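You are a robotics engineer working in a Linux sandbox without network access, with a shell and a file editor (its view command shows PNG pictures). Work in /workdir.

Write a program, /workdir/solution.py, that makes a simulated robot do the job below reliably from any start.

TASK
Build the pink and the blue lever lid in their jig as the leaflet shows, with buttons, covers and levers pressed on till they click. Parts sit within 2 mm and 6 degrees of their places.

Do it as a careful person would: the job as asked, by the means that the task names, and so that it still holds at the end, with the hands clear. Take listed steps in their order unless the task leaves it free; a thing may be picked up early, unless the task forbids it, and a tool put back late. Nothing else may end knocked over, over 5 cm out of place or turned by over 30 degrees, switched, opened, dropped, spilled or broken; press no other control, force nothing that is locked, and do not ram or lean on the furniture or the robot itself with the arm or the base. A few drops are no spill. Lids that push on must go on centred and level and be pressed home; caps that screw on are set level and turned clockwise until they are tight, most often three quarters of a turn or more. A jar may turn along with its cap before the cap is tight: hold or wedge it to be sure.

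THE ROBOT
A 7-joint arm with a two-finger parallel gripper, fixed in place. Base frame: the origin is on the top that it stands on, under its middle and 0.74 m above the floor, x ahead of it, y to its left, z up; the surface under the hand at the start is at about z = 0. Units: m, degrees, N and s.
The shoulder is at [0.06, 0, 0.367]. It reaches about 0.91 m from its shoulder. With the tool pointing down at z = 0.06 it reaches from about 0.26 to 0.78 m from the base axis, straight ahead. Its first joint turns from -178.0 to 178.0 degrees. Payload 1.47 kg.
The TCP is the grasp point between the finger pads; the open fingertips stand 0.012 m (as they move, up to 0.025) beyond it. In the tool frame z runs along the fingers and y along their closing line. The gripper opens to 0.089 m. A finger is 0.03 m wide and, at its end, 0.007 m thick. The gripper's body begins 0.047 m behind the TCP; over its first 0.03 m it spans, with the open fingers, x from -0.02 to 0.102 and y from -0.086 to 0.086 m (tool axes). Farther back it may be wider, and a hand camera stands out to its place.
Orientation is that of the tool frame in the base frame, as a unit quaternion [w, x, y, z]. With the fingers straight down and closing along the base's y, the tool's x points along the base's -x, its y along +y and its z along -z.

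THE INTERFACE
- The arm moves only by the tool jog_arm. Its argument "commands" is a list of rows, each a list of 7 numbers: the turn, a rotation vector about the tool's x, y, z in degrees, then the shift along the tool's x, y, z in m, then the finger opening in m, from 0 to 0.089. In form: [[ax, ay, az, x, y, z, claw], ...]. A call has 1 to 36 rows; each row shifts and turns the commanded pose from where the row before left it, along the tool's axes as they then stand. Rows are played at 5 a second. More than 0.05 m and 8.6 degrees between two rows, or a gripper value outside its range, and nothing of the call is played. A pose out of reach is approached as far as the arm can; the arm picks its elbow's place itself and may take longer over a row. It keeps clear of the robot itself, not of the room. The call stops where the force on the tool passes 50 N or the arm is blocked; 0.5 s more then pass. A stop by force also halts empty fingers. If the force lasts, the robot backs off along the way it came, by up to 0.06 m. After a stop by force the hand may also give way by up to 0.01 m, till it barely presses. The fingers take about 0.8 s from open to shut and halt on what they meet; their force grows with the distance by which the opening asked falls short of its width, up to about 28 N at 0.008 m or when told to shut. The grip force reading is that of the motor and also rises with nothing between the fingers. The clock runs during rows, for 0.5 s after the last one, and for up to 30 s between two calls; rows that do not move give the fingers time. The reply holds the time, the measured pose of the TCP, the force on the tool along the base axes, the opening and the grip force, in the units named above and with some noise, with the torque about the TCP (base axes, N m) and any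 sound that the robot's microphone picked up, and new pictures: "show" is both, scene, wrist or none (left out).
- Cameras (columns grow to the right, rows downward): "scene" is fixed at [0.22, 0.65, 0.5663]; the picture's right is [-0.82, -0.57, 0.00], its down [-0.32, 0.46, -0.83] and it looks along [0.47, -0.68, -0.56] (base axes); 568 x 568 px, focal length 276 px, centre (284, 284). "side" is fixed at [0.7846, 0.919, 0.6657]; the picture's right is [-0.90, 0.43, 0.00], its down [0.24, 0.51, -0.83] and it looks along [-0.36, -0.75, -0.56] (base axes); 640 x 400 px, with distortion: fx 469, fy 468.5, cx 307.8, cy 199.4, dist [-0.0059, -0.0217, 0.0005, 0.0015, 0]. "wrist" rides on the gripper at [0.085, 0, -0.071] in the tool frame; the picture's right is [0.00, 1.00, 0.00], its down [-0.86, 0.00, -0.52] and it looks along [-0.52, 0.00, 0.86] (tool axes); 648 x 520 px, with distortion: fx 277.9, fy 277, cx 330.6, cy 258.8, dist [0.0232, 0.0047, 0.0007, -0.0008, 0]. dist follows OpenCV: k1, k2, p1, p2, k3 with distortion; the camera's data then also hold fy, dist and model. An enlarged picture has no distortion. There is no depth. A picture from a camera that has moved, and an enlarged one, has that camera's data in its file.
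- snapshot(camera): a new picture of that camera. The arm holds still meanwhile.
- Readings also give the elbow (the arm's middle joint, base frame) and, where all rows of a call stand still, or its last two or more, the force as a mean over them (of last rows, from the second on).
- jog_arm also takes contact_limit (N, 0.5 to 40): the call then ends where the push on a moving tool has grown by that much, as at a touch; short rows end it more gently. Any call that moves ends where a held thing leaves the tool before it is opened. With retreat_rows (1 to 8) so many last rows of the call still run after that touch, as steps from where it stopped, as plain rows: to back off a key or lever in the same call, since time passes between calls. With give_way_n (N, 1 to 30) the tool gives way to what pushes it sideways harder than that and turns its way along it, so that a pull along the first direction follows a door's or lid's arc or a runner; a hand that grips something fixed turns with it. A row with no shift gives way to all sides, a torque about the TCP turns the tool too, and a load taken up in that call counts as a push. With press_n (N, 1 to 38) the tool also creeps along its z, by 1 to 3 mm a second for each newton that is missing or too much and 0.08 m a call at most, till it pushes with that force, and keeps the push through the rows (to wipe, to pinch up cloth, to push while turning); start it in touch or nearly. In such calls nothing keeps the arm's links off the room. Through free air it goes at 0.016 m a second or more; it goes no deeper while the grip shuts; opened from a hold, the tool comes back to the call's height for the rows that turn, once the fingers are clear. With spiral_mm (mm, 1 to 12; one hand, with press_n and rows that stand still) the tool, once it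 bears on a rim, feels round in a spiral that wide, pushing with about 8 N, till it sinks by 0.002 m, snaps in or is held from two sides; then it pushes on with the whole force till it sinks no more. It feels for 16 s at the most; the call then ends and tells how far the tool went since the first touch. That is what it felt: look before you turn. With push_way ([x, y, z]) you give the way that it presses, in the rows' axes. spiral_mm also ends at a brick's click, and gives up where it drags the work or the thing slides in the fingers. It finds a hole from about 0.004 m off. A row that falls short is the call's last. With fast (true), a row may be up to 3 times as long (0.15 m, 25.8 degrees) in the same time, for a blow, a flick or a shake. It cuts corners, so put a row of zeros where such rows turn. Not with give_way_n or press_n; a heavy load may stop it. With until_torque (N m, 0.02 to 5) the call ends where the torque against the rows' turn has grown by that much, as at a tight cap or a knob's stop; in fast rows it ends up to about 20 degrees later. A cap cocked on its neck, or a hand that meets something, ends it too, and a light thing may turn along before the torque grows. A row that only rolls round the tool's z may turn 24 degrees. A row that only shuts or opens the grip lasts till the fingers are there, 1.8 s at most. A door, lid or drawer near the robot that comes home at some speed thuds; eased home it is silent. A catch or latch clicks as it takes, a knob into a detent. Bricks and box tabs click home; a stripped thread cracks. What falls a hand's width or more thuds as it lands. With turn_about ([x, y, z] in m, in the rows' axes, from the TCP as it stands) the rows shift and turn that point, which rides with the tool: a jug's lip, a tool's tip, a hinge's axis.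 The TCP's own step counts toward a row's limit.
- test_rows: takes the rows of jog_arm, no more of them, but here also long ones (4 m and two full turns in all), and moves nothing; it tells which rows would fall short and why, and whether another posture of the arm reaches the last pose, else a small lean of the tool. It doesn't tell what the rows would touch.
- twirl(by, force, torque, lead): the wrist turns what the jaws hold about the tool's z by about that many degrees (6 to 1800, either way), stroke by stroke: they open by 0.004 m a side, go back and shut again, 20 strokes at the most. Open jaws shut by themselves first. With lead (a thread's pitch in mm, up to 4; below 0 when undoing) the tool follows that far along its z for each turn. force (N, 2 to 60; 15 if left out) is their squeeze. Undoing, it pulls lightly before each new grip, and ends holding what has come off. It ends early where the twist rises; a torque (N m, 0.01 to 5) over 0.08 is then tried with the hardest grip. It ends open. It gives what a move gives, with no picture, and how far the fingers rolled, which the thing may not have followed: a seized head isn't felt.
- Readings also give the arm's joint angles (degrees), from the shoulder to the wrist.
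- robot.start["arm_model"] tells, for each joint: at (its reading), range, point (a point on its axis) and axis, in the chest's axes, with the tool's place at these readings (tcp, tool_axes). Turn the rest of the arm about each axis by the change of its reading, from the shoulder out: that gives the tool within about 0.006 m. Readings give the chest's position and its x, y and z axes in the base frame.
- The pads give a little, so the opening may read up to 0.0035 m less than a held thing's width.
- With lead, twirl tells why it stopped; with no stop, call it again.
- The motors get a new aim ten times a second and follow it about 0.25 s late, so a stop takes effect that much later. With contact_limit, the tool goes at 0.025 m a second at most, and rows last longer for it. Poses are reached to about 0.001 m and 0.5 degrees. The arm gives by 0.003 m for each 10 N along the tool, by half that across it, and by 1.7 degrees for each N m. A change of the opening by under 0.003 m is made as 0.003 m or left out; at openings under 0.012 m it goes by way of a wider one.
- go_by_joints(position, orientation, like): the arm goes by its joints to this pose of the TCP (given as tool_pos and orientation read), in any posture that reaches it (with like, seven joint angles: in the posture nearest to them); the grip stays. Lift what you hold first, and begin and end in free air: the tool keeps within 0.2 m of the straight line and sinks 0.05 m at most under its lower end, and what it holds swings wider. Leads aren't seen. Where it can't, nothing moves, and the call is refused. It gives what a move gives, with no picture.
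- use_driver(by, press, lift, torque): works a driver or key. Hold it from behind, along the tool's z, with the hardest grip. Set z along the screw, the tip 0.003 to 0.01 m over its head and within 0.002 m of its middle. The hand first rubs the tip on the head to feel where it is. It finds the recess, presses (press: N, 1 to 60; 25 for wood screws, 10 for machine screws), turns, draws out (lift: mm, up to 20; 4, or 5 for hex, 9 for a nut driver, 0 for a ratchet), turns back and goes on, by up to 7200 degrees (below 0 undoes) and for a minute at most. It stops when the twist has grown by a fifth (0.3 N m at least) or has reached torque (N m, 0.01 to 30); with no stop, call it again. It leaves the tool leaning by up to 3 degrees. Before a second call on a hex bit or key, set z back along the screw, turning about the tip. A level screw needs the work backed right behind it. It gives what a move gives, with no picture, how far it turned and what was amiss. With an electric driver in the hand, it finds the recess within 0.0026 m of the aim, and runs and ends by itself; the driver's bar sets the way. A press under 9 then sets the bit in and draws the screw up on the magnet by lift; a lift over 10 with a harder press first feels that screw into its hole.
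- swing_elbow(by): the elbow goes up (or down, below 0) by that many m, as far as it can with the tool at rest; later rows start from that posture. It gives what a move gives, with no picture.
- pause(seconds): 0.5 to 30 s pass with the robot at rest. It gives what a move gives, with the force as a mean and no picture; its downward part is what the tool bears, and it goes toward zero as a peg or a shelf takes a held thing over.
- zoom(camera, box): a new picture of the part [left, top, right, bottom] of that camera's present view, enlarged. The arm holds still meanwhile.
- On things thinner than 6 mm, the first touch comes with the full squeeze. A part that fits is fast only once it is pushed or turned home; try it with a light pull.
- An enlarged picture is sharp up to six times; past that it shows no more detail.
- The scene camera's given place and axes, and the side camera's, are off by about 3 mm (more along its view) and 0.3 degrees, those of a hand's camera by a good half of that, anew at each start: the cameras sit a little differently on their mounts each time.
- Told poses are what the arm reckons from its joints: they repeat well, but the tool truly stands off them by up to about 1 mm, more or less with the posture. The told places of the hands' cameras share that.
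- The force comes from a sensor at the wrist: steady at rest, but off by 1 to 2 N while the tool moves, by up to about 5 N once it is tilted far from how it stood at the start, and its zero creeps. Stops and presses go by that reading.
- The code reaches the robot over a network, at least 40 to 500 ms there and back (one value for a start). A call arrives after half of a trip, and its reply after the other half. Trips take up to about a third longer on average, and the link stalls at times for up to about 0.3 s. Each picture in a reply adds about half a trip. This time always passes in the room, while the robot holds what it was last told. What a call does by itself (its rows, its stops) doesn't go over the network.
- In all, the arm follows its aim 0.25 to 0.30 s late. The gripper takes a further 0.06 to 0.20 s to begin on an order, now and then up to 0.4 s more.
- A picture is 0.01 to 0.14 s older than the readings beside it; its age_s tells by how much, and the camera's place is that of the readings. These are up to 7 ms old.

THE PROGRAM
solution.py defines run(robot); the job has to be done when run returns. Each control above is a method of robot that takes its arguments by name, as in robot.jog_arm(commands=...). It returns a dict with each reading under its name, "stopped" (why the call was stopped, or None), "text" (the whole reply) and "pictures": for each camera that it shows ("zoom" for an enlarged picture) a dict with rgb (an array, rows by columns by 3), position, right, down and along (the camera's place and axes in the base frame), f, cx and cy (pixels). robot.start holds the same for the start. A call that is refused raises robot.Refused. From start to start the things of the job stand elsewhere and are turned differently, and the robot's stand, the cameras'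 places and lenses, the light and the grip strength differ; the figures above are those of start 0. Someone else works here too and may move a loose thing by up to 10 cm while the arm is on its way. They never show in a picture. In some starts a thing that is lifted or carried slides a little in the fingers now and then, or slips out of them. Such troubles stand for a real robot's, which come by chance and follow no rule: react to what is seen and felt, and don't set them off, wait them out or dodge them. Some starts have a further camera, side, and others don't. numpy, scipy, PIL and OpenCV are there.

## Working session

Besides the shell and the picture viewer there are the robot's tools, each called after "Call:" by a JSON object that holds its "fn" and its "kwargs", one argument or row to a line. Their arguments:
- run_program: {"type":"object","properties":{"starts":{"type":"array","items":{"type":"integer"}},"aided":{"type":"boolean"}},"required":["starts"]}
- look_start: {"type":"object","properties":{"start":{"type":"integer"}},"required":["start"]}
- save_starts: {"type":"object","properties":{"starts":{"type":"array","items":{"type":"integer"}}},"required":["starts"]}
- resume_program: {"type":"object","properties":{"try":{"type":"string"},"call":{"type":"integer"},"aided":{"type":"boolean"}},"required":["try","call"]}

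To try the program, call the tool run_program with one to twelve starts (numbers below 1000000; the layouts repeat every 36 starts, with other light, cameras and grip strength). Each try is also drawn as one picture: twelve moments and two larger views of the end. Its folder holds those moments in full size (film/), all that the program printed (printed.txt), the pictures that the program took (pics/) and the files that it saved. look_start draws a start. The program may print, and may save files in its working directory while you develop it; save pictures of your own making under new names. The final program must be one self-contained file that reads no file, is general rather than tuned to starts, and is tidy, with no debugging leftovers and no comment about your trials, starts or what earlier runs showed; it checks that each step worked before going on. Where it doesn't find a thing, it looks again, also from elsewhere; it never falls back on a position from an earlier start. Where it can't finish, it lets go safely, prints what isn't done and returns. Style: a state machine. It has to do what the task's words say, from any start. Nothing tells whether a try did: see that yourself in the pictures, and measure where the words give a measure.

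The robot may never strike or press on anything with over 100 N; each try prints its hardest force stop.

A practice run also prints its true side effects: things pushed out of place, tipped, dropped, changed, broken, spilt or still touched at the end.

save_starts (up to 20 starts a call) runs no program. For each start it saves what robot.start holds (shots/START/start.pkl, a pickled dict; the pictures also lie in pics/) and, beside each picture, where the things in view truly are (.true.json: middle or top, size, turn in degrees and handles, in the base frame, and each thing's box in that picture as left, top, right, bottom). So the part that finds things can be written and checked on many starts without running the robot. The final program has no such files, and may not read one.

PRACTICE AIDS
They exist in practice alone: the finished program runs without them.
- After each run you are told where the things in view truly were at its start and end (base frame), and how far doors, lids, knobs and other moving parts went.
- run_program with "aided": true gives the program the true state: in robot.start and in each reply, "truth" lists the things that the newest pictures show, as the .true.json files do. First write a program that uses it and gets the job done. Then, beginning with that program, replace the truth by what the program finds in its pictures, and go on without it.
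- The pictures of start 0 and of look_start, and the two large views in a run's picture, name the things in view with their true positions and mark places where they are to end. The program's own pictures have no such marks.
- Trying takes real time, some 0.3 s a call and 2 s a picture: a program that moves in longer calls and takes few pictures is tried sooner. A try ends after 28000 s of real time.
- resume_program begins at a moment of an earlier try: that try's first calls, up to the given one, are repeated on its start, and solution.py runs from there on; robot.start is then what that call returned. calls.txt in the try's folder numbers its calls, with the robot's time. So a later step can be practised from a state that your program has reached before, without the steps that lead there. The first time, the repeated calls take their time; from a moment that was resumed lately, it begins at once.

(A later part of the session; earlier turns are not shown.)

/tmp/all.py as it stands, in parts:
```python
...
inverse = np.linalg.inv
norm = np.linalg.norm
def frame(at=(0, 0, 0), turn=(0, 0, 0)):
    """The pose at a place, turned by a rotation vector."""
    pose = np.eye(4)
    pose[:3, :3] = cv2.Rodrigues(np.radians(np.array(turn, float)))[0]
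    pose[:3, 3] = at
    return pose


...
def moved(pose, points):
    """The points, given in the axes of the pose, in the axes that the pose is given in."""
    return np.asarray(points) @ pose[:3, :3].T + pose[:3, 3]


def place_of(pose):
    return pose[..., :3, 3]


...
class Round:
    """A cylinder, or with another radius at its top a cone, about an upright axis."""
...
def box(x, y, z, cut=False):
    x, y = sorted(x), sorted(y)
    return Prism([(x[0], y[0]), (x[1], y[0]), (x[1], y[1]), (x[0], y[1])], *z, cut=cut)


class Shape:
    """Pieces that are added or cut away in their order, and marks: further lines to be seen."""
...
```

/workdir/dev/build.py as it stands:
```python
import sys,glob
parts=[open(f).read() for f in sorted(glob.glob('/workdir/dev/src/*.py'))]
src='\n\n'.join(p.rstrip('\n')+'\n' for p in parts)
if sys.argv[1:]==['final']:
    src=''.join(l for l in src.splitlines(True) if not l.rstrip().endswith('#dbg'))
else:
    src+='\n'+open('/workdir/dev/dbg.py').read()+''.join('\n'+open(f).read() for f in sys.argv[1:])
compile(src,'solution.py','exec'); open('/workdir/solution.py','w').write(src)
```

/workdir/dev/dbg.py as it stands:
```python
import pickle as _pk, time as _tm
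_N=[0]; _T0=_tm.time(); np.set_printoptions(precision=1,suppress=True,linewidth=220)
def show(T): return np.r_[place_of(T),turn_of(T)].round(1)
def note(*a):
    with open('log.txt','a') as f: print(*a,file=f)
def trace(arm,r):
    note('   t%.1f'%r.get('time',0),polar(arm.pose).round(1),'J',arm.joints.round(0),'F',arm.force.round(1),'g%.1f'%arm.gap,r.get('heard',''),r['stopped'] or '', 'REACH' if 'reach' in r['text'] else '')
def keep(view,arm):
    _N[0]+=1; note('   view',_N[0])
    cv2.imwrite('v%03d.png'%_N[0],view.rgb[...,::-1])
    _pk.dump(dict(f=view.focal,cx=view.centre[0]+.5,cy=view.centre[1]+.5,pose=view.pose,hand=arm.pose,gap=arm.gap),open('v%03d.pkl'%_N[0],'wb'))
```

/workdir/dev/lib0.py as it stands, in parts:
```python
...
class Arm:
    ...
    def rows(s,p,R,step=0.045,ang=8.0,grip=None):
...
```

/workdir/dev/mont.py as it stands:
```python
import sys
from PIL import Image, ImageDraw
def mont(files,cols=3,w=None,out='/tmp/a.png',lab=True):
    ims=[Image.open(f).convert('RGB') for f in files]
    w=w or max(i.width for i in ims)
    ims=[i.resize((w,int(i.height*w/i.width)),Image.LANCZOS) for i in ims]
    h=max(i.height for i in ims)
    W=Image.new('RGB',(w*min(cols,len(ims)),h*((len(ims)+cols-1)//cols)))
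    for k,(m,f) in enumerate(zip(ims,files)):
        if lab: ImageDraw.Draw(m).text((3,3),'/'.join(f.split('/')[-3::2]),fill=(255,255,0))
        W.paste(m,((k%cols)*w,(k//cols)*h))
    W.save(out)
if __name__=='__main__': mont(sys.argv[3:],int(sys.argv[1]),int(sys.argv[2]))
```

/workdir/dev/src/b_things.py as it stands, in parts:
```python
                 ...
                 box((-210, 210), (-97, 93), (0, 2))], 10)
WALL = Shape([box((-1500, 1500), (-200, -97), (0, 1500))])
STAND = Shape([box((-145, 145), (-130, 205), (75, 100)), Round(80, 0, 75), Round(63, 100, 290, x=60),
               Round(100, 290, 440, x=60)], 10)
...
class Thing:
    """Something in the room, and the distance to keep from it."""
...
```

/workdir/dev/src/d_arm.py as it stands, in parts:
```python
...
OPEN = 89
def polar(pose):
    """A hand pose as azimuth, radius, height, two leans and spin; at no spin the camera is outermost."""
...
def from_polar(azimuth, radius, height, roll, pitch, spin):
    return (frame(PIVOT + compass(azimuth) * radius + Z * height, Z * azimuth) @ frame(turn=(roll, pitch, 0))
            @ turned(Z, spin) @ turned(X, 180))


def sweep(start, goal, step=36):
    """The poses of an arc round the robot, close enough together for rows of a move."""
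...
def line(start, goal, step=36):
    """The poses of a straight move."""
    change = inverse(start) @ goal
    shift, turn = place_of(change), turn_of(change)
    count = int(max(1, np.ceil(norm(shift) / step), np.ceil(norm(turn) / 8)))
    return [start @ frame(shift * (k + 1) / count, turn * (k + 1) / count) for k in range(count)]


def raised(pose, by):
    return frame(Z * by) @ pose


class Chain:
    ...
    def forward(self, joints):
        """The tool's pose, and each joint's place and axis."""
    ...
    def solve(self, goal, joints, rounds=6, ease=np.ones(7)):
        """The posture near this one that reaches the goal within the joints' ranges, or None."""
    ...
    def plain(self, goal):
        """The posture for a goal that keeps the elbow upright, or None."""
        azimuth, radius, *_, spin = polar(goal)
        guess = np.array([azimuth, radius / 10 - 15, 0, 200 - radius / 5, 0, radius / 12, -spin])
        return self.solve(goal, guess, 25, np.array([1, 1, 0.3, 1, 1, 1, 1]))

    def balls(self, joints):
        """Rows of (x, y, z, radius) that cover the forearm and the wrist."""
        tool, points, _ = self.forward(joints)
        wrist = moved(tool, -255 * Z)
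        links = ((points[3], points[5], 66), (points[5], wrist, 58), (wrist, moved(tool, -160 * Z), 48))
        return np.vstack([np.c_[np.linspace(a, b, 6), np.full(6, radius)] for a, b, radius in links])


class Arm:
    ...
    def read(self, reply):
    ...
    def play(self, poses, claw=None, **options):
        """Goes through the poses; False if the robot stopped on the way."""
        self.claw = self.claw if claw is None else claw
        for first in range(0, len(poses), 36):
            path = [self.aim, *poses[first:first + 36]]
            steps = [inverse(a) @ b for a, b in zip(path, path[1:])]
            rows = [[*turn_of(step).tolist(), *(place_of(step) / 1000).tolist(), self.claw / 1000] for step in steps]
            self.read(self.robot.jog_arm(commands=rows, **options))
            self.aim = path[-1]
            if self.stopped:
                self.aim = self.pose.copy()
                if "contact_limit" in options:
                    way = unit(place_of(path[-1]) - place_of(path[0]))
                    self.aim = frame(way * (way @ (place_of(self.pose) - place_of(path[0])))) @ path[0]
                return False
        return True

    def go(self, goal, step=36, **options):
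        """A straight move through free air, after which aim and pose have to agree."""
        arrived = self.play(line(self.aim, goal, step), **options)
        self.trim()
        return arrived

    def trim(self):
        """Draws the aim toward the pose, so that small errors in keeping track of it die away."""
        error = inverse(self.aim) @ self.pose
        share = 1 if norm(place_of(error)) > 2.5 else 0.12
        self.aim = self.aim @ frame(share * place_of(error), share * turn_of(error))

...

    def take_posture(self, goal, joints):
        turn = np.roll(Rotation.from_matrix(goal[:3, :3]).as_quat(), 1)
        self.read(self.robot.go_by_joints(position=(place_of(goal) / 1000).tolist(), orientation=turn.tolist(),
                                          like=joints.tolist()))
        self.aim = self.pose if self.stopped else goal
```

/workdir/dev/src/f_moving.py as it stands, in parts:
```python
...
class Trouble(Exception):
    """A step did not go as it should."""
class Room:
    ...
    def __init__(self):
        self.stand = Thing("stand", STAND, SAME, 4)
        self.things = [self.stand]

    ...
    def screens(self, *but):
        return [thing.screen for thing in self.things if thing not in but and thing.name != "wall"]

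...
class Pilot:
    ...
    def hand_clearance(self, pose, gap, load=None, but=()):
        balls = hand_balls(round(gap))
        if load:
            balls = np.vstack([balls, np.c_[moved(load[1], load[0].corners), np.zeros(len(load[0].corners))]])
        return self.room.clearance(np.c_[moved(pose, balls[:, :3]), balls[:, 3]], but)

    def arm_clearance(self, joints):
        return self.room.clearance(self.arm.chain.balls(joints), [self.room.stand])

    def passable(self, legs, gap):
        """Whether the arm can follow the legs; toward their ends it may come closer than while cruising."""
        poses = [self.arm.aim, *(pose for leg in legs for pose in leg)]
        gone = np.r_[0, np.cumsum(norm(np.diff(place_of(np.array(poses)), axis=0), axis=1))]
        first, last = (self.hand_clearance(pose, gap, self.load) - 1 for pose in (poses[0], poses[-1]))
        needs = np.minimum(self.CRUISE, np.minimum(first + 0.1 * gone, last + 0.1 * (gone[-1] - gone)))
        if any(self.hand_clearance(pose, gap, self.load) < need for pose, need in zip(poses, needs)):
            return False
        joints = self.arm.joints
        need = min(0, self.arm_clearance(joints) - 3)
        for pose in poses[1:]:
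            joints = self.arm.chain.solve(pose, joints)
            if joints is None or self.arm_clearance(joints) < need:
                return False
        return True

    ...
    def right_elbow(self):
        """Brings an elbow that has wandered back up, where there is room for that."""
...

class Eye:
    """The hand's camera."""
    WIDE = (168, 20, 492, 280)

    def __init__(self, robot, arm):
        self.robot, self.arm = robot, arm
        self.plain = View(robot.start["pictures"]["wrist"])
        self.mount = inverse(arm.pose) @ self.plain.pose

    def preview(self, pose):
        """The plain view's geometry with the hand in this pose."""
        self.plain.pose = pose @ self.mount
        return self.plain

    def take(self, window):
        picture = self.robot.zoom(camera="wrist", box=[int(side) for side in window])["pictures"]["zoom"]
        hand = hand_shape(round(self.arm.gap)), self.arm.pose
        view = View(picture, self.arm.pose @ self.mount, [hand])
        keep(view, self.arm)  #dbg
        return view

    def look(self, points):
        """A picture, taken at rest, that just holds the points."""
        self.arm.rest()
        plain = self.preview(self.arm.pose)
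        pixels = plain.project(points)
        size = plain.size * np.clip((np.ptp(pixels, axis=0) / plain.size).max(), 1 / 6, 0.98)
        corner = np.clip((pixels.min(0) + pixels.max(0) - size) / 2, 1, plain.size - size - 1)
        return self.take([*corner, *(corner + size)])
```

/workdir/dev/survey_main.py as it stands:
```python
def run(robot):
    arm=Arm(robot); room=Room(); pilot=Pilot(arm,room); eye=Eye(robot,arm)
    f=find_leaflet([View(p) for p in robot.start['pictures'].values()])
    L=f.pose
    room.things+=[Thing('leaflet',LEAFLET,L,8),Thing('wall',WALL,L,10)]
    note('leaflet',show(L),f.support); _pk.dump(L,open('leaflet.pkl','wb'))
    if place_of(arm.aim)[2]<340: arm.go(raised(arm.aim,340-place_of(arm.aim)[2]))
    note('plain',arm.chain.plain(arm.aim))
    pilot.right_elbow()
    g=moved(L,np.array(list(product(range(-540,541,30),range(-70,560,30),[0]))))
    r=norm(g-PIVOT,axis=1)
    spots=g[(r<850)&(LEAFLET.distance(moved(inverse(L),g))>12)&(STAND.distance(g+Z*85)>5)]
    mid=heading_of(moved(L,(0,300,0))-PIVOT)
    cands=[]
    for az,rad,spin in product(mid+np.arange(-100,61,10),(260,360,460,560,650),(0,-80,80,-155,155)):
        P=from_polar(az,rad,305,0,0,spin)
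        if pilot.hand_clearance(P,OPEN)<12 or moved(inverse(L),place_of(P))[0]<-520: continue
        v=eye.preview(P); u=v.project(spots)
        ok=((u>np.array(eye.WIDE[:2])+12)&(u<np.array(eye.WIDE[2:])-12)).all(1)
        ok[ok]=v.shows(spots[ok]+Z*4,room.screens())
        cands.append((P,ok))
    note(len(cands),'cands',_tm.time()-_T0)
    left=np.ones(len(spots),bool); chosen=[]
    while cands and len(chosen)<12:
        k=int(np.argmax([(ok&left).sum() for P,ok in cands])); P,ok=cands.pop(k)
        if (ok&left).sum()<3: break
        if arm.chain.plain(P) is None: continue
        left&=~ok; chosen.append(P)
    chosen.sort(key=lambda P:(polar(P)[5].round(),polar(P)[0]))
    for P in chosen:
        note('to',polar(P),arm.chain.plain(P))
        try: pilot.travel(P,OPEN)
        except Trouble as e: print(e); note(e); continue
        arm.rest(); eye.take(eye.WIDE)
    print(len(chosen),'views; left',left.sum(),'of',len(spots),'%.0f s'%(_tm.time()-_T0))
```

View /tmp/a.png

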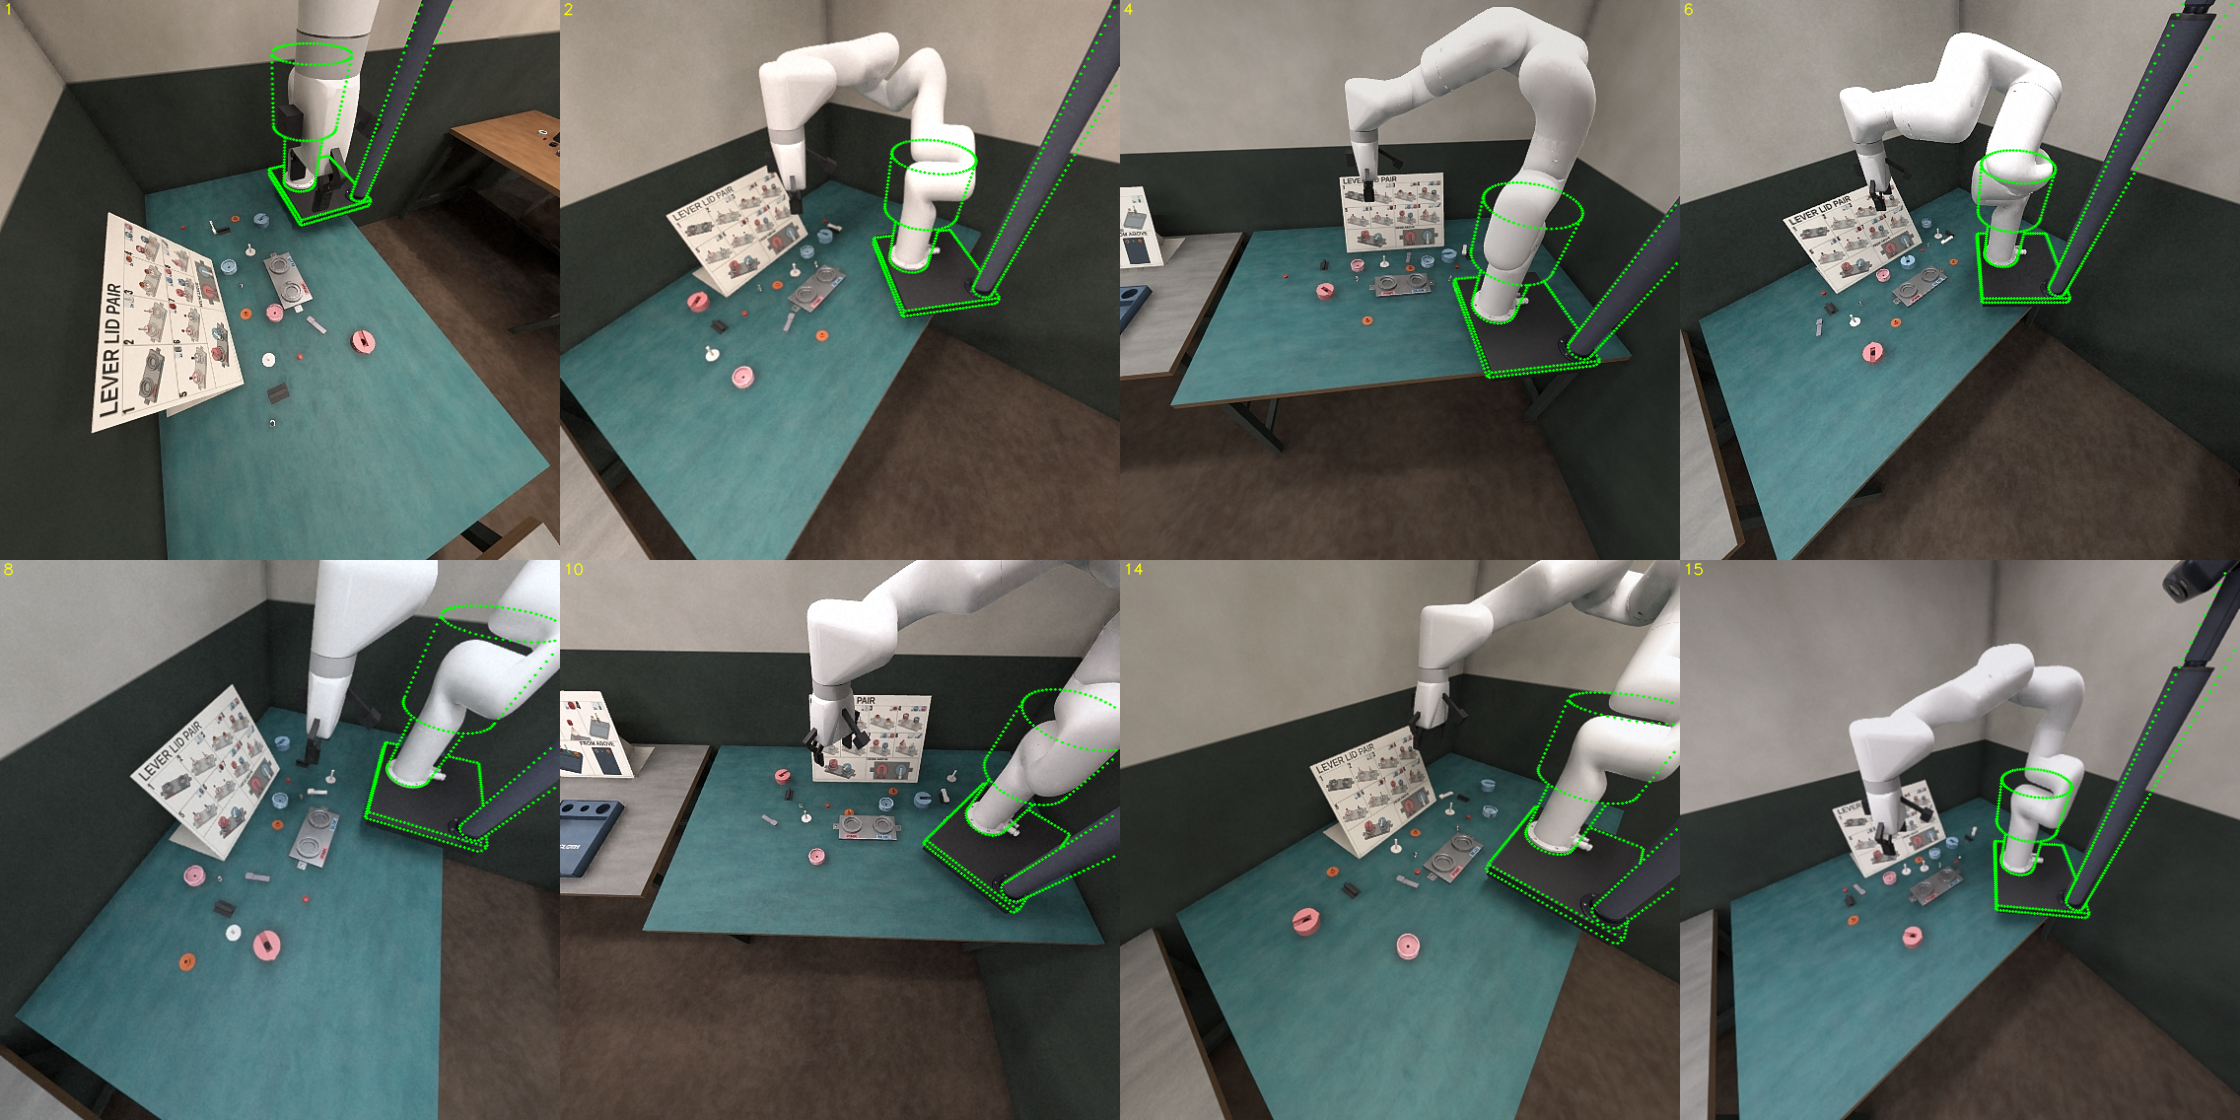

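```bash
cd /workdir/dev; python3 - <<'E'
s=open('src/b_things.py').read()
s=s.replace("WALL = Shape([box((-1500, 1500), (-200, -97), (0, 1500))])\n","""WALLS = Shape([box((-900, 900), (-300, -105), (0, 1200)), box((-900, -650), (-105, 1200), (0, 1200)),
               box((650, 900), (-105, 1200), (0, 1200))])
POLE = Shape([Round(32, 100, 1000)], 10)
""")
open('src/b_things.py','w').write(s)
s=open('src/d_arm.py').read()
s=s.replace('"""Rows of (x, y, z, radius) that cover the forearm and the wrist."""','"""Rows of (x, y, z, radius) that cover the arm from the upper arm to the wrist."""')
s=s.replace("links = ((points[3], points[5], 66), (points[5], wrist, 58), (wrist, moved(tool, -160 * Z), 48))",
"links = ((points[1], points[2], 60), (points[3], points[5], 66), (points[5], wrist, 58),\n                 (wrist, moved(tool, -160 * Z), 48), (points[3] - 45 * axes[3], points[3] + 45 * axes[3], 58))")
s=s.replace("tool, points, _ = self.forward(joints)","tool, points, axes = self.forward(joints)")
s=s.replace('''    def balls(self''','''    def follow(self, poses, joints):
        """The postures in which the arm would pass the poses, or None."""
        postures = []
        for pose in poses:
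            joints = self.solve(pose, joints)
            if joints is None:
                return None
            postures.append(joints)
        return postures

    def balls(self''')
a=s.index("    def take_posture")
s=s[:a]+'''    def take_posture(self, joints):
        """Goes straight by the joints; where the robot declines that, the hand takes the same way by rows."""
        goal = self.chain.forward(joints)[0]
        turn = np.roll(Rotation.from_matrix(goal[:3, :3]).as_quat(), 1)
        try:
            self.read(self.robot.go_by_joints(position=(place_of(goal) / 1000).tolist(), orientation=turn.tolist(),
                                              like=joints.tolist()))
        except self.robot.Refused:
            note('REFUSED', joints)  #dbg
            stops = [self.aim, *(self.chain.forward(posture)[0] for posture in between(self.joints, joints)[1:])]
            return self.play([pose for a, b in zip(stops, stops[1:]) for pose in line(a, b)])
        self.aim = self.pose if self.stopped else goal
        return not self.stopped
'''
s=s.replace('''def raised(''','''def between(first, last):
    """The postures of a straight move by the joints, with both ends."""
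    return list(np.linspace(first, last, 2 + int((abs(last - first) * [4, 4, 3, 3, 2, 2, 1]).max() / 8)))


def raised(''')
open('src/d_arm.py','w').write(s)
s=open('src/f_moving.py').read()
a=s.index("    def passable"); b=s.index("class Eye")
s=s[:a]+'''    def passable(self, postures, gap):
        """Whether the way is free; toward its ends the hand may come closer than while cruising."""
        poses = [self.arm.chain.forward(joints)[0] for joints in postures]
        gone = np.r_[0, np.cumsum(norm(np.diff(place_of(np.array(poses)), axis=0), axis=1))]
        first, last = (self.hand_clearance(pose, gap, self.load) - 1.5 for pose in (poses[0], poses[-1]))
        needs = np.minimum(self.CRUISE, np.minimum(first + 0.1 * gone, last + 0.1 * (gone[-1] - gone)))
        least = min(0, self.arm_clearance(postures[0]) - 3)
        return (all(self.hand_clearance(pose, gap, self.load) >= need for pose, need in zip(poses, needs))
                and all(self.arm_clearance(joints) >= least for joints in postures))

    def route(self, goal, gap):
        """The lowest way to the goal, as poses that lead up, postures that lead across and poses that lead down."""
        chain, aim = self.arm.chain, self.arm.aim
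        ends = polar(aim), polar(goal)
        if (abs(ends[1] - ends[0]) < [10, 120, 120, 20, 20, 45]).all():
            postures = chain.follow([aim, *line(aim, goal, 12)], self.arm.joints)
            if postures and self.passable(postures, gap):
                return line(aim, goal), [], []
        level = max(ends[0][2], ends[1][2], 70)
        heights = sorted({min(level + rise, max(level, self.TOP)) for rise in (0, 30, 70, 130, 330)})
        for height, (near, far), upright in product(heights, ((0, 999), (300, 580), (300, 400)), (False, True)):
            first, last = (from_polar(azimuth, np.clip(radius, near, far), height, *np.array(lean) * (not upright), spin)
                           for azimuth, radius, _, *lean, spin in ends)
            up = chain.follow([aim, *sweep(aim, first, 18)], self.arm.joints)
            posture = chain.plain(last) if up else None
            down = posture is not None and chain.follow(sweep(last, goal, 18), posture)
            if down and self.passable(up + between(up[-1], posture) + down, gap):
                across = np.linspace(up[-1], posture, 2 + int(abs(posture - up[-1])[0] / 70))[1:]
                return sweep(aim, first), across, sweep(last, goal)
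        return None

    def travel(self, goal, claw=None):
        """Goes to the goal, with the fingers at this opening."""
        arm = self.arm
        route = self.route(goal, max(arm.gap, claw or 0))
        if route is None:
            raise Trouble("no free way for the arm")
        up, across, down = route
        if not (arm.play(up, claw) and all(arm.take_posture(joints) for joints in across) and arm.play(down)):
            raise Trouble(f"the arm {arm.stopped}")
        arm.trim()


'''+s[b:]
s=s.replace('self.things = [self.stand]','self.things = [self.stand, Thing("pole", POLE, frame((-100, 163, 0)), 5)]')
s=s.replace('thing.name != "wall"','thing.name != "walls"')
open('src/f_moving.py','w').write(s)
s=open('src/d_arm.py').read()
s=s.replace('''        self.claw = self.claw if claw is None else claw
        for first''','''        if claw in (None, self.claw) and len(poses) == 1 and np.allclose(poses[0], self.aim, atol=0.01):
            return True
        self.claw = self.claw if claw is None else claw
        for first''')
open('src/d_arm.py','w').write(s)
s=open('survey_main.py').read()
s=s.replace("Thing('wall',WALL,L,10)","Thing('walls',WALLS,L,10)")
s=s.replace("""    if place_of(arm.aim)[2]<340: arm.go(raised(arm.aim,340-place_of(arm.aim)[2]))
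    note('plain',arm.chain.plain(arm.aim))
    pilot.right_elbow()
""","")
s=s.replace("if pilot.hand_clearance(P,OPEN)<12 or moved(inverse(L),place_of(P))[0]<-520: continue","if pilot.hand_clearance(P,OPEN)<12: continue")
s=s.replace("if arm.chain.plain(P) is None: continue","j=arm.chain.plain(P)\n        if j is None or pilot.arm_clearance(j)<10: continue")
s=s.replace("key=lambda P:(polar(P)[5].round(),polar(P)[0])","key=lambda P:polar(P)[0]")
s=s.replace("(260,360,460,560,650)","(230,300,380,470,560,650)")
open('survey_main.py','w').write(s)
E
python3 build.py survey_main.py
```

```text
(no output)
```

Call:
{"fn": "run_program", "kwargs": {
  "starts": [10,13,0,2,3,4]
}}

```text
start 10: the program ran to its end; ended at 71 s after 40 calls; force stops 0; side effects: none; picture: runs/016_start10/film.png
truly, at the start (base frame, m): lid valve middle [0.515, 0.377, 0.023], turned -57.0 degrees; valve seal middle [0.426, 0.246, 0.006], turned -69.0 degrees; lid stopper middle [0.364, 0.454, 0.012], turned 151.0 degrees; valve spring middle [0.573, 0.357, 0.008], turned 161.0 degrees; lid valve middle [0.263, -0.182, 0.023], turned 19.0 degrees; valve seal middle [0.382, 0.045, 0.006], turned -163.0 degrees; lid stopper middle [0.353, 0.124, 0.012], turned -6.0 degrees; valve spring middle [0.162, 0.012, 0.008], turned -156.0 degrees; valve button middle [0.503, 0.282, 0.006], turned 57.0 degrees; lid cover middle [0.732, 0.321, 0.014], turned 89.0 degrees; lid lever middle [0.598, 0.481, 0.005], turned 14.0 degrees; lid cover middle [0.274, 0.009, 0.014], turned 42.0 degrees; lid lever middle [0.226, -0.07, 0.018], turned -45.0 degrees; leaflet middle [0.561, 0.023, 0.133], turned -134.0 degrees
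truly, at the end (base frame, m): lid valve middle [0.515, 0.377, 0.023], turned -57.0 degrees; valve seal middle [0.426, 0.246, 0.006], turned -69.0 degrees; lid stopper middle [0.364, 0.454, 0.012], turned 151.0 degrees; valve spring middle [0.573, 0.357, 0.008], turned 161.0 degrees; lid valve middle [0.263, -0.182, 0.023], turned 19.0 degrees; valve seal middle [0.382, 0.045, 0.006], turned -163.0 degrees; lid stopper middle [0.353, 0.124, 0.012], turned -6.0 degrees; valve spring middle [0.162, 0.012, 0.008], turned -156.0 degrees; valve button middle [0.503, 0.282, 0.006], turned 57.0 degrees; lid cover middle [0.732, 0.321, 0.014], turned 89.0 degrees; lid lever middle [0.598, 0.481, 0.005], turned 14.0 degrees; lid cover middle [0.274, 0.009, 0.014], turned 42.0 degrees; lid lever middle [0.226, -0.07, 0.018], turned -45.0 degrees
10 views; left 58 of 517 55 s

start 13: the program ran to its end; ended at 54 s after 35 calls; force stops 0; side effects: none; picture: runs/016_start13/film.png
truly, at the start (base frame, m): lid valve middle [0.496, 0.485, 0.023], turned 79.0 degrees; valve seal middle [0.665, 0.521, 0.006], turned -154.0 degrees; lid stopper middle [0.434, 0.182, 0.012], turned -28.0 degrees; valve spring middle [0.592, 0.45, 0.008], turned -115.0 degrees; lid valve middle [0.249, 0.1, 0.023], turned 145.0 degrees; valve seal middle [0.177, 0.025, 0.006], turned -157.0 degrees; lid stopper middle [0.34, 0.07, 0.012], turned 32.0 degrees; valve button middle [0.483, 0.229, 0.006], turned -44.0 degrees; lid cover middle [0.568, 0.266, 0.014], turned 41.0 degrees; lid lever middle [0.717, 0.32, 0.005], turned 9.0 degrees; valve button middle [0.375, 0.127, 0.006], turned -5.0 degrees; lid cover middle [0.262, 0.001, 0.014], turned -44.0 degrees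; lid lever middle [0.292, -0.085, 0.005], turned 70.0 degrees; leaflet middle [0.568, 0.053, 0.133], turned -133.0 degrees
truly, at the end (base frame, m): lid valve middle [0.496, 0.485, 0.023], turned 79.0 degrees; valve seal middle [0.665, 0.521, 0.006], turned -154.0 degrees; lid stopper middle [0.434, 0.182, 0.012], turned -28.0 degrees; valve spring middle [0.592, 0.45, 0.008], turned -115.0 degrees; lid valve middle [0.249, 0.1, 0.023], turned 145.0 degrees; valve seal middle [0.177, 0.025, 0.006], turned -157.0 degrees; lid stopper middle [0.34, 0.07, 0.012], turned 32.0 degrees; valve spring middle [0.182, 0.227, 0.008], turned 66.0 degrees; valve button middle [0.483, 0.229, 0.006], turned -44.0 degrees; lid cover middle [0.568, 0.266, 0.014], turned 41.0 degrees; lid lever middle [0.717, 0.32, 0.005], turned 9.0 degrees; valve button middle [0.375, 0.127, 0.006], turned -5.0 degrees; lid cover middle [0.262, 0.001, 0.014], turned -44.0 degrees; lid lever middle [0.292, -0.085, 0.005], turned 70.0 degrees
9 views; left 34 of 505 42 s

start 0: the program ran to its end; ended at 42 s after 28 calls; force stops 0; side effects: none; picture: runs/016_start0/film.png
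truly, at the start (base frame, m): lid valve middle [0.65, 0.378, 0.023], turned -139.0 degrees; valve seal middle [0.38, 0.101, 0.006], turned 64.0 degrees; lid stopper middle [0.519, 0.257, 0.012], turned 29.0 degrees; valve spring middle [0.729, 0.387, 0.008], turned 50.0 degrees; lid valve middle [0.511, 0.139, 0.023], turned -179.0 degrees; valve seal middle [0.432, 0.152, 0.006], turned -2.0 degrees; lid stopper middle [0.333, -0.265, 0.012], turned -71.0 degrees; valve spring middle [0.289, 0.047, 0.008], turned -4.0 degrees; valve button middle [0.484, 0.306, 0.006], turned 60.0 degrees; lid cover middle [0.762, 0.223, 0.014], turned -172.0 degrees; lid lever middle [0.555, 0.38, 0.005], turned -49.0 degrees; valve button middle [0.439, 0.02, 0.006], turned -149.0 degrees; lid cover middle [0.323, -0.031, 0.014], turned 142.0 degrees; lid lever middle [0.466, 0.062, 0.005], turned -44.0 degrees; leaflet middle [0.593, -0.013, 0.133], turned -135.0 degrees
truly, at the end (base frame, m): lid valve middle [0.65, 0.378, 0.023], turned -139.0 degrees; valve seal middle [0.38, 0.101, 0.006], turned 64.0 degrees; lid stopper middle [0.519, 0.257, 0.012], turned 29.0 degrees; valve spring middle [0.729, 0.387, 0.008], turned 50.0 degrees; lid valve middle [0.511, 0.139, 0.023], turned -179.0 degrees; valve seal middle [0.432, 0.152, 0.006], turned -2.0 degrees; lid stopper middle [0.333, -0.265, 0.012], turned -71.0 degrees; valve spring middle [0.289, 0.047, 0.008], turned -4.0 degrees; valve button middle [0.484, 0.306, 0.006], turned 60.0 degrees; lid cover middle [0.762, 0.223, 0.014], turned -172.0 degrees; lid lever middle [0.555, 0.38, 0.005], turned -49.0 degrees; valve button middle [0.439, 0.02, 0.006], turned -149.0 degrees; lid cover middle [0.323, -0.031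, 0.014], turned 142.0 degrees; lid lever middle [0.466, 0.062, 0.005], turned -44.0 degrees
no free way for the arm
no free way for the arm
no free way for the arm
10 views; left 9 of 519 35 s

start 2: the program ran to its end; ended at 65 s after 46 calls; force stops 0; side effects: none; picture: runs/016_start2/film.png
truly, at the start (base frame, m): lid valve middle [0.69, 0.204, 0.023], turned 62.0 degrees; valve seal middle [0.377, 0.192, 0.006], turned -124.0 degrees; lid stopper middle [0.597, 0.29, 0.012], turned -170.0 degrees; valve spring middle [0.567, -0.03, 0.008], turned -35.0 degrees; lid valve middle [0.441, -0.087, 0.023], turned 110.0 degrees; valve seal middle [0.506, -0.038, 0.006], turned -163.0 degrees; lid stopper middle [0.388, -0.184, 0.012], turned 161.0 degrees; valve spring middle [0.363, -0.115, 0.008], turned 15.0 degrees; valve button middle [0.609, 0.073, 0.006], turned -57.0 degrees; lid cover middle [0.756, 0.005, 0.014], turned -109.0 degrees; lid lever middle [0.472, 0.129, 0.005], turned 69.0 degrees; valve button middle [0.295, -0.383, 0.006], turned -139.0 degrees; lid cover middle [0.306, -0.267, 0.014], turned 143.0 degrees; lid lever middle [0.261, -0.318, 0.018], turned -45.0 degrees; leaflet middle [0.593, -0.225, 0.133], turned -135.0 degrees
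truly, at the end (base frame, m): lid valve middle [0.69, 0.204, 0.023], turned 62.0 degrees; valve seal middle [0.377, 0.192, 0.006], turned -124.0 degrees; lid stopper middle [0.597, 0.29, 0.012], turned -170.0 degrees; valve spring middle [0.567, -0.03, 0.008], turned -35.0 degrees; lid valve middle [0.441, -0.087, 0.023], turned 110.0 degrees; valve seal middle [0.506, -0.038, 0.006], turned -163.0 degrees; lid stopper middle [0.388, -0.184, 0.012], turned 161.0 degrees; valve spring middle [0.363, -0.115, 0.008], turned 15.0 degrees; valve button middle [0.609, 0.073, 0.006], turned -57.0 degrees; lid cover middle [0.756, 0.005, 0.014], turned -109.0 degrees; lid lever middle [0.472, 0.129, 0.005], turned 69.0 degrees; valve button middle [0.295, -0.383, 0.006], turned -139.0 degrees; lid cover middle [0.306, -0.267, 0.014], turned 143.0 degrees; lid lever middle [0.261, -0.318, 0.018], turned -45.0 degrees
no free way for the arm
12 views; left 3 of 632 51 s

start 3: the program ran to its end; ended at 61 s after 38 calls; force stops 0; side effects: none; picture: runs/016_start3/film.png
truly, at the start (base frame, m): lid valve middle [0.654, 0.371, 0.023], turned -8.0 degrees; valve seal middle [0.522, 0.195, 0.006], turned 137.0 degrees; lid stopper middle [0.564, 0.04, 0.012], turned 2.0 degrees; valve spring middle [0.622, 0.14, 0.008], turned -156.0 degrees; lid valve middle [0.509, -0.031, 0.023], turned 104.0 degrees; valve seal middle [0.438, -0.169, 0.006], turned 13.0 degrees; lid stopper middle [0.374, -0.123, 0.012], turned -46.0 degrees; valve spring middle [0.279, 0.043, 0.008], turned -74.0 degrees; valve button middle [0.845, 0.064, 0.006], turned 88.0 degrees; lid cover middle [0.558, 0.307, 0.014], turned -76.0 degrees; lid lever middle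 [0.734, 0.212, 0.005], turned -3.0 degrees; valve button middle [0.341, -0.414, 0.006], turned -177.0 degrees; lid cover middle [0.381, -0.253, 0.014], turned -109.0 degrees; lid lever middle [0.343, -0.347, 0.005], turned 150.0 degrees; leaflet middle [0.679, -0.141, 0.133], turned -136.0 degrees
truly, at the end (base frame, m): lid valve middle [0.654, 0.371, 0.023], turned -8.0 degrees; valve seal middle [0.522, 0.195, 0.006], turned 137.0 degrees; lid stopper middle [0.564, 0.04, 0.012], turned 2.0 degrees; valve spring middle [0.622, 0.14, 0.008], turned -156.0 degrees; lid valve middle [0.509, -0.031, 0.023], turned 104.0 degrees; valve seal middle [0.438, -0.169, 0.006], turned 13.0 degrees; lid stopper middle [0.374, -0.123, 0.012], turned -46.0 degrees; valve spring middle [0.279, 0.043, 0.008], turned -74.0 degrees; valve button middle [0.845, 0.064, 0.006], turned 88.0 degrees; lid cover middle [0.558, 0.307, 0.014], turned -76.0 degrees; lid lever middle [0.734, 0.212, 0.005], turned -3.0 degrees; valve button middle [0.341, -0.414, 0.006], turned -177.0 degrees; lid cover middle [0.381, -0.253, 0.014], turned -109.0 degrees; lid lever middle [0.343, -0.347, 0.005], turned 150.0 degrees
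no free way for the arm
10 views; left 3 of 566 49 s

start 4: the program ran to its end; ended at 74 s after 48 calls; force stops 0; side effects: none; picture: runs/016_start4/film.png
truly, at the start (base frame, m): lid valve middle [0.367, -0.339, 0.023], turned -120.0 degrees; valve seal middle [0.444, -0.061, 0.006], turned 158.0 degrees; lid stopper middle [0.474, -0.331, 0.012], turned -103.0 degrees; valve spring middle [0.478, -0.259, 0.008], turned -40.0 degrees; lid valve middle [0.104, -0.164, 0.023], turned 121.0 degrees; valve seal middle [0.267, -0.304, 0.006], turned -123.0 degrees; lid stopper middle [0.193, -0.324, 0.012], turned -170.0 degrees; valve spring middle [0.124, -0.225, 0.008], turned 92.0 degrees; valve button middle [0.751, -0.306, 0.006], turned -37.0 degrees; lid cover middle [0.59, -0.201, 0.014], turned -44.0 degrees; lid lever middle [0.265, -0.368, 0.005], turned 75.0 degrees; valve button middle [0.08, -0.288, 0.006], turned -13.0 degrees; lid cover middle [0.097, -0.352, 0.014], turned -175.0 degrees; lid lever middle [0.019, -0.393, 0.006], turned -110.0 degrees; leaflet middle [0.31, -0.529, 0.133], turned 180.0 degrees
truly, at the end (base frame, m): lid valve middle [0.367, -0.339, 0.023], turned -120.0 degrees; valve seal middle [0.444, -0.061, 0.006], turned 158.0 degrees; lid stopper middle [0.474, -0.331, 0.012], turned -103.0 degrees; valve spring middle [0.478, -0.259, 0.008], turned -40.0 degrees; lid valve middle [0.104, -0.164, 0.023], turned 121.0 degrees; valve seal middle [0.267, -0.304, 0.006], turned -123.0 degrees; lid stopper middle [0.193, -0.324, 0.012], turned -170.0 degrees; valve spring middle [0.124, -0.225, 0.008], turned 92.0 degrees; valve button middle [0.751, -0.306, 0.006], turned -37.0 degrees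; lid cover middle [0.59, -0.201, 0.014], turned -44.0 degrees; lid lever middle [0.265, -0.368, 0.005], turned 75.0 degrees; valve button middle [0.08, -0.288, 0.006], turned -13.0 degrees; lid cover middle [0.097, -0.352, 0.014], turned -175.0 degrees; lid lever middle [0.019, -0.393, 0.006], turned -110.0 degrees
11 views; left 1 of 603 56 s
```

```bash
cd /workdir/runs; grep -h -c REFUSED 016*/log.txt; grep -h -A3 -B3 "REFUSED" 016*/log.txt | head -40; grep -B1 "no free" 016*/log.txt; head -42 016_start10/log.txt; head -8 016_start0/log.txt; python3 ../dev/mont.py 5 400 016_start10/v*.png 016_start13/v*.png
```

```text
0
0
0
0
0
0
016_start0/log.txt-to [-67.8 380.  305.   -0.   -0.   80. ] [-67.9 -15.9  -0.  137.1  -0.   58.7 -80. ]
016_start0/log.txt:no free way for the arm
016_start0/log.txt-to [-57.8 380.  305.   -0.   -0.   80. ] [-57.9 -15.9  -0.  137.1  -0.   58.7 -80. ]
016_start0/log.txt:no free way for the arm
016_start0/log.txt-to [ -57.8  380.   305.     0.     0.  -155. ] [-57.8 -15.8   0.  137.1   0.   58.7 155. ]
016_start0/log.txt:no free way for the arm
--
016_start2/log.txt-to [-93.2 300.  305.   -0.   -0.    0. ] [-93.3 -33.   -0.  150.5  -0.   62.5  -0.1]
016_start2/log.txt:no free way for the arm
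--
016_start3/log.txt-to [-89.4 230.  305.   -0.   -0.   80. ] [-89.4 -51.    0.  160.4   0.   70.7 -80. ]
016_start3/log.txt:no free way for the arm
   t0.0 [ 39.  485.9 305.3  -0.   -0.  141. ] J [  30.    4.    9.  116.   -1.   60. -140.] F [0. 0. 0.] g88.8   
leaflet [563.   20.9   0.    0.    0.   45.7] 0.605957316988483
371 cands 3.297194242477417
to [-11.4 300.  305.    0.   -0.  155. ] [ -11.4  -32.9   -0.   150.5   -0.    62.4 -155. ]
   t3.2 [ 39.  486.  305.3  -0.   -0.  141. ] J [  30.    4.    9.  116.   -1.   60. -140.] F [-0. -0.  0.] g88.8   
   t5.9 [-11.2 300.5 305.3   0.1  -0.  154.9] J [ -10.  -33.   -1.  150.   -0.   62. -155.] F [-0.4 -0.1 -0.3] g88.8   
   t7.9 [-11.4 300.  305.2   0.2  -0.1 155.1] J [ -10.  -33.   -1.  150.   -0.   62. -155.] F [-0.2  0.1 -0.2] g88.8   
   t9.2 [-11.4 299.9 305.2   0.2  -0.1 155.1] J [ -10.  -33.   -1.  150.   -0.   62. -155.] F [-0.3 -0.  -0.1] g88.8   
   view 1
to [-11.4 300.  305.   -0.    0.   -0. ] [-11.4 -33.1  -0.  150.6  -0.   62.5  -0. ]
   t14.0 [-11.4 300.1 304.6  -0.   -0.    0.1] J [-11. -33.  -0. 150.  -0.  62.   0.] F [-0.1  0.  -0.2] g88.8   
   t15.1 [-11.4 300.2 304.7  -0.   -0.    0.2] J [-11. -33.  -0. 150.  -0.  62.   0.] F [-0.2 -0.1 -0.1] g88.8   
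   t16.5 [-11.4 300.2 304.7  -0.   -0.    0.2] J [-11. -33.  -0. 150.  -0.  62.   0.] F [-0.2  0.  -0.2] g88.8   
   view 2
to [ -1.4 230.  305.    0.   -0.  155. ] [  -1.4  -51.    -0.   160.3   -0.    70.6 -155. ]
   t18.3 [-11.4 300.2 304.7  -0.   -0.    0.2] J [-11. -33.  -0. 150.  -0.  62.   0.] F [-0.2  0.  -0.2] g88.8   
   t22.4 [ -1.3 229.7 305.2  -0.   -0.2 155.3] J [   1.  -51.   -2.  160.   -2.   71. -154.] F [ 0.1  0.  -0.2] g88.8   
   t23.8 [ -1.4 230.  305.1  -0.   -0.1 155.2] J [   1.  -51.   -2.  160.   -2.   71. -153.] F [-0.1 -0.1 -0.1] g88.8   
   view 3
to [ -1.4 230.  305.   -0.   -0.    0. ] [ -1.4 -51.2  -0.  160.4  -0.   70.8  -0.1]
   t28.6 [ -1.4 229.9 304.7  -0.1   0.1   0. ] J [ -2. -51.   0. 160.   0.  71.   0.] F [-0.4  0.  -0.2] g88.8   
   t29.7 [ -1.4 229.9 304.7  -0.1  -0.    0.2] J [ -2. -51.   0. 160.   0.  71.  -0.] F [-0.2 -0.  -0.2] g88.8   
   t31.1 [ -1.4 229.9 304.7  -0.1  -0.    0.2] J [ -2. -51.   0. 160.   0.  71.  -0.] F [-0.2  0.  -0.2] g88.8   
   view 4
to [ 18.6 650.  305.   -0.    0.  -80. ] [18.7 38.2  0.  66.6  0.  75.2 80. ]
   t32.9 [ -1.4 229.9 304.7  -0.1  -0.    0.2] J [ -2. -51.   0. 160.   0.  71.  -0.] F [-0.2 -0.  -0.2] g88.8   
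   t36.0 [ 18.7 650.1 304.8  -0.1  -0.1 -80. ] J [18. 38.  1. 67. -1. 75. 80.] F [-0.5 -0.3  0. ] g88.8   
   t37.4 [ 18.6 649.8 304.8   0.1  -0.1 -79.8] J [18. 38.  1. 67. -1. 75. 80.] F [-0.3 -0.  -0.2] g88.8   
   view 5
to [  38.6  650.   305.     0.     0.  -155. ] [ 38.7  38.4   0.   66.4   0.   75.2 155. ]
   t39.1 [ 18.6 649.8 304.8   0.1  -0.1 -79.8] J [18. 38.  1. 67. -1. 75. 80.] F [-0.3 -0.  -0.2] g88.8   
   t41.7 [  38.7  649.9  305.1   -0.2   -0.1 -155.2] J [ 40.  38.  -2.  67.   1.  75. 155.] F [-0.3 -0.1 -0.1] g88.8   
   t43.1 [  38.7  650.1  304.9   -0.1   -0.1 -155.1] J [ 40.  38.  -2.  67.   1.  75. 155.] F [-0.2 -0.2 -0.2] g88.8   
   view 6
to [ 38.6 650.  305.    0.   -0.  155. ] [  38.6   38.4   -0.    66.4   -0.    75.2 -155. ]
   t50.9 [ 38.6 650.3 305.2   0.    0.  154.9] J [  37.   38.    2.   66.   -2.   75. -154.] F [-0.2 -0.1 -0.3] g88.8   
   t52.3 [ 38.6 650.2 305.2   0.1  -0.1 154.9] J [  37.   38.    2.   66.   -2.   75. -154.] F [-0.2 -0.1 -0.2] g88.8   
   view 7
to [ 48.6 380.  305.   -0.   -0.   80. ] [ 48.6 -15.9  -0.  137.1  -0.   58.8 -80. ]
   t55.5 [ 48.6 379.2 304.7  -0.1  -0.1  80.3] J [ 48. -16.   1. 137.   0.  58. -80.] F [-0.2  0.  -0.5] g88.8   
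   t56.6 [ 48.6 379.5 305.   -0.1  -0.   79.8] J [ 48. -16.   1. 137.   0.  59. -80.] F [-0.2 -0.2 -0.3] g88.8   
   t58.0 [ 48.6 379.6 305.   -0.1  -0.   79.8] J [ 48. -16.   1. 137.   0.  59. -80.] F [-0.3 -0.1 -0.2] g88.8   
   t0.0 [ -18.7  404.   345.3    0.    -0.  -161.3] J [-49. -15.  28. 128.   8.  66. 155.] F [0. 0. 0.] g88.8   
leaflet [592.6 -11.    0.    0.    0.   44.8] 0.4104720639121866
389 cands 2.1216719150543213
to [-67.8 380.  305.   -0.   -0.   80. ] [-67.9 -15.9  -0.  137.1  -0.   58.7 -80. ]
no free way for the arm
to [-57.8 380.  305.   -0.   -0.   80. ] [-57.9 -15.9  -0.  137.1  -0.   58.7 -80. ]
no free way for the arm
to [ -57.8  380.   305.     0.     0.  -155. ] [-57.8 -15.8   0.  137.1   0.   58.7 155. ]
```

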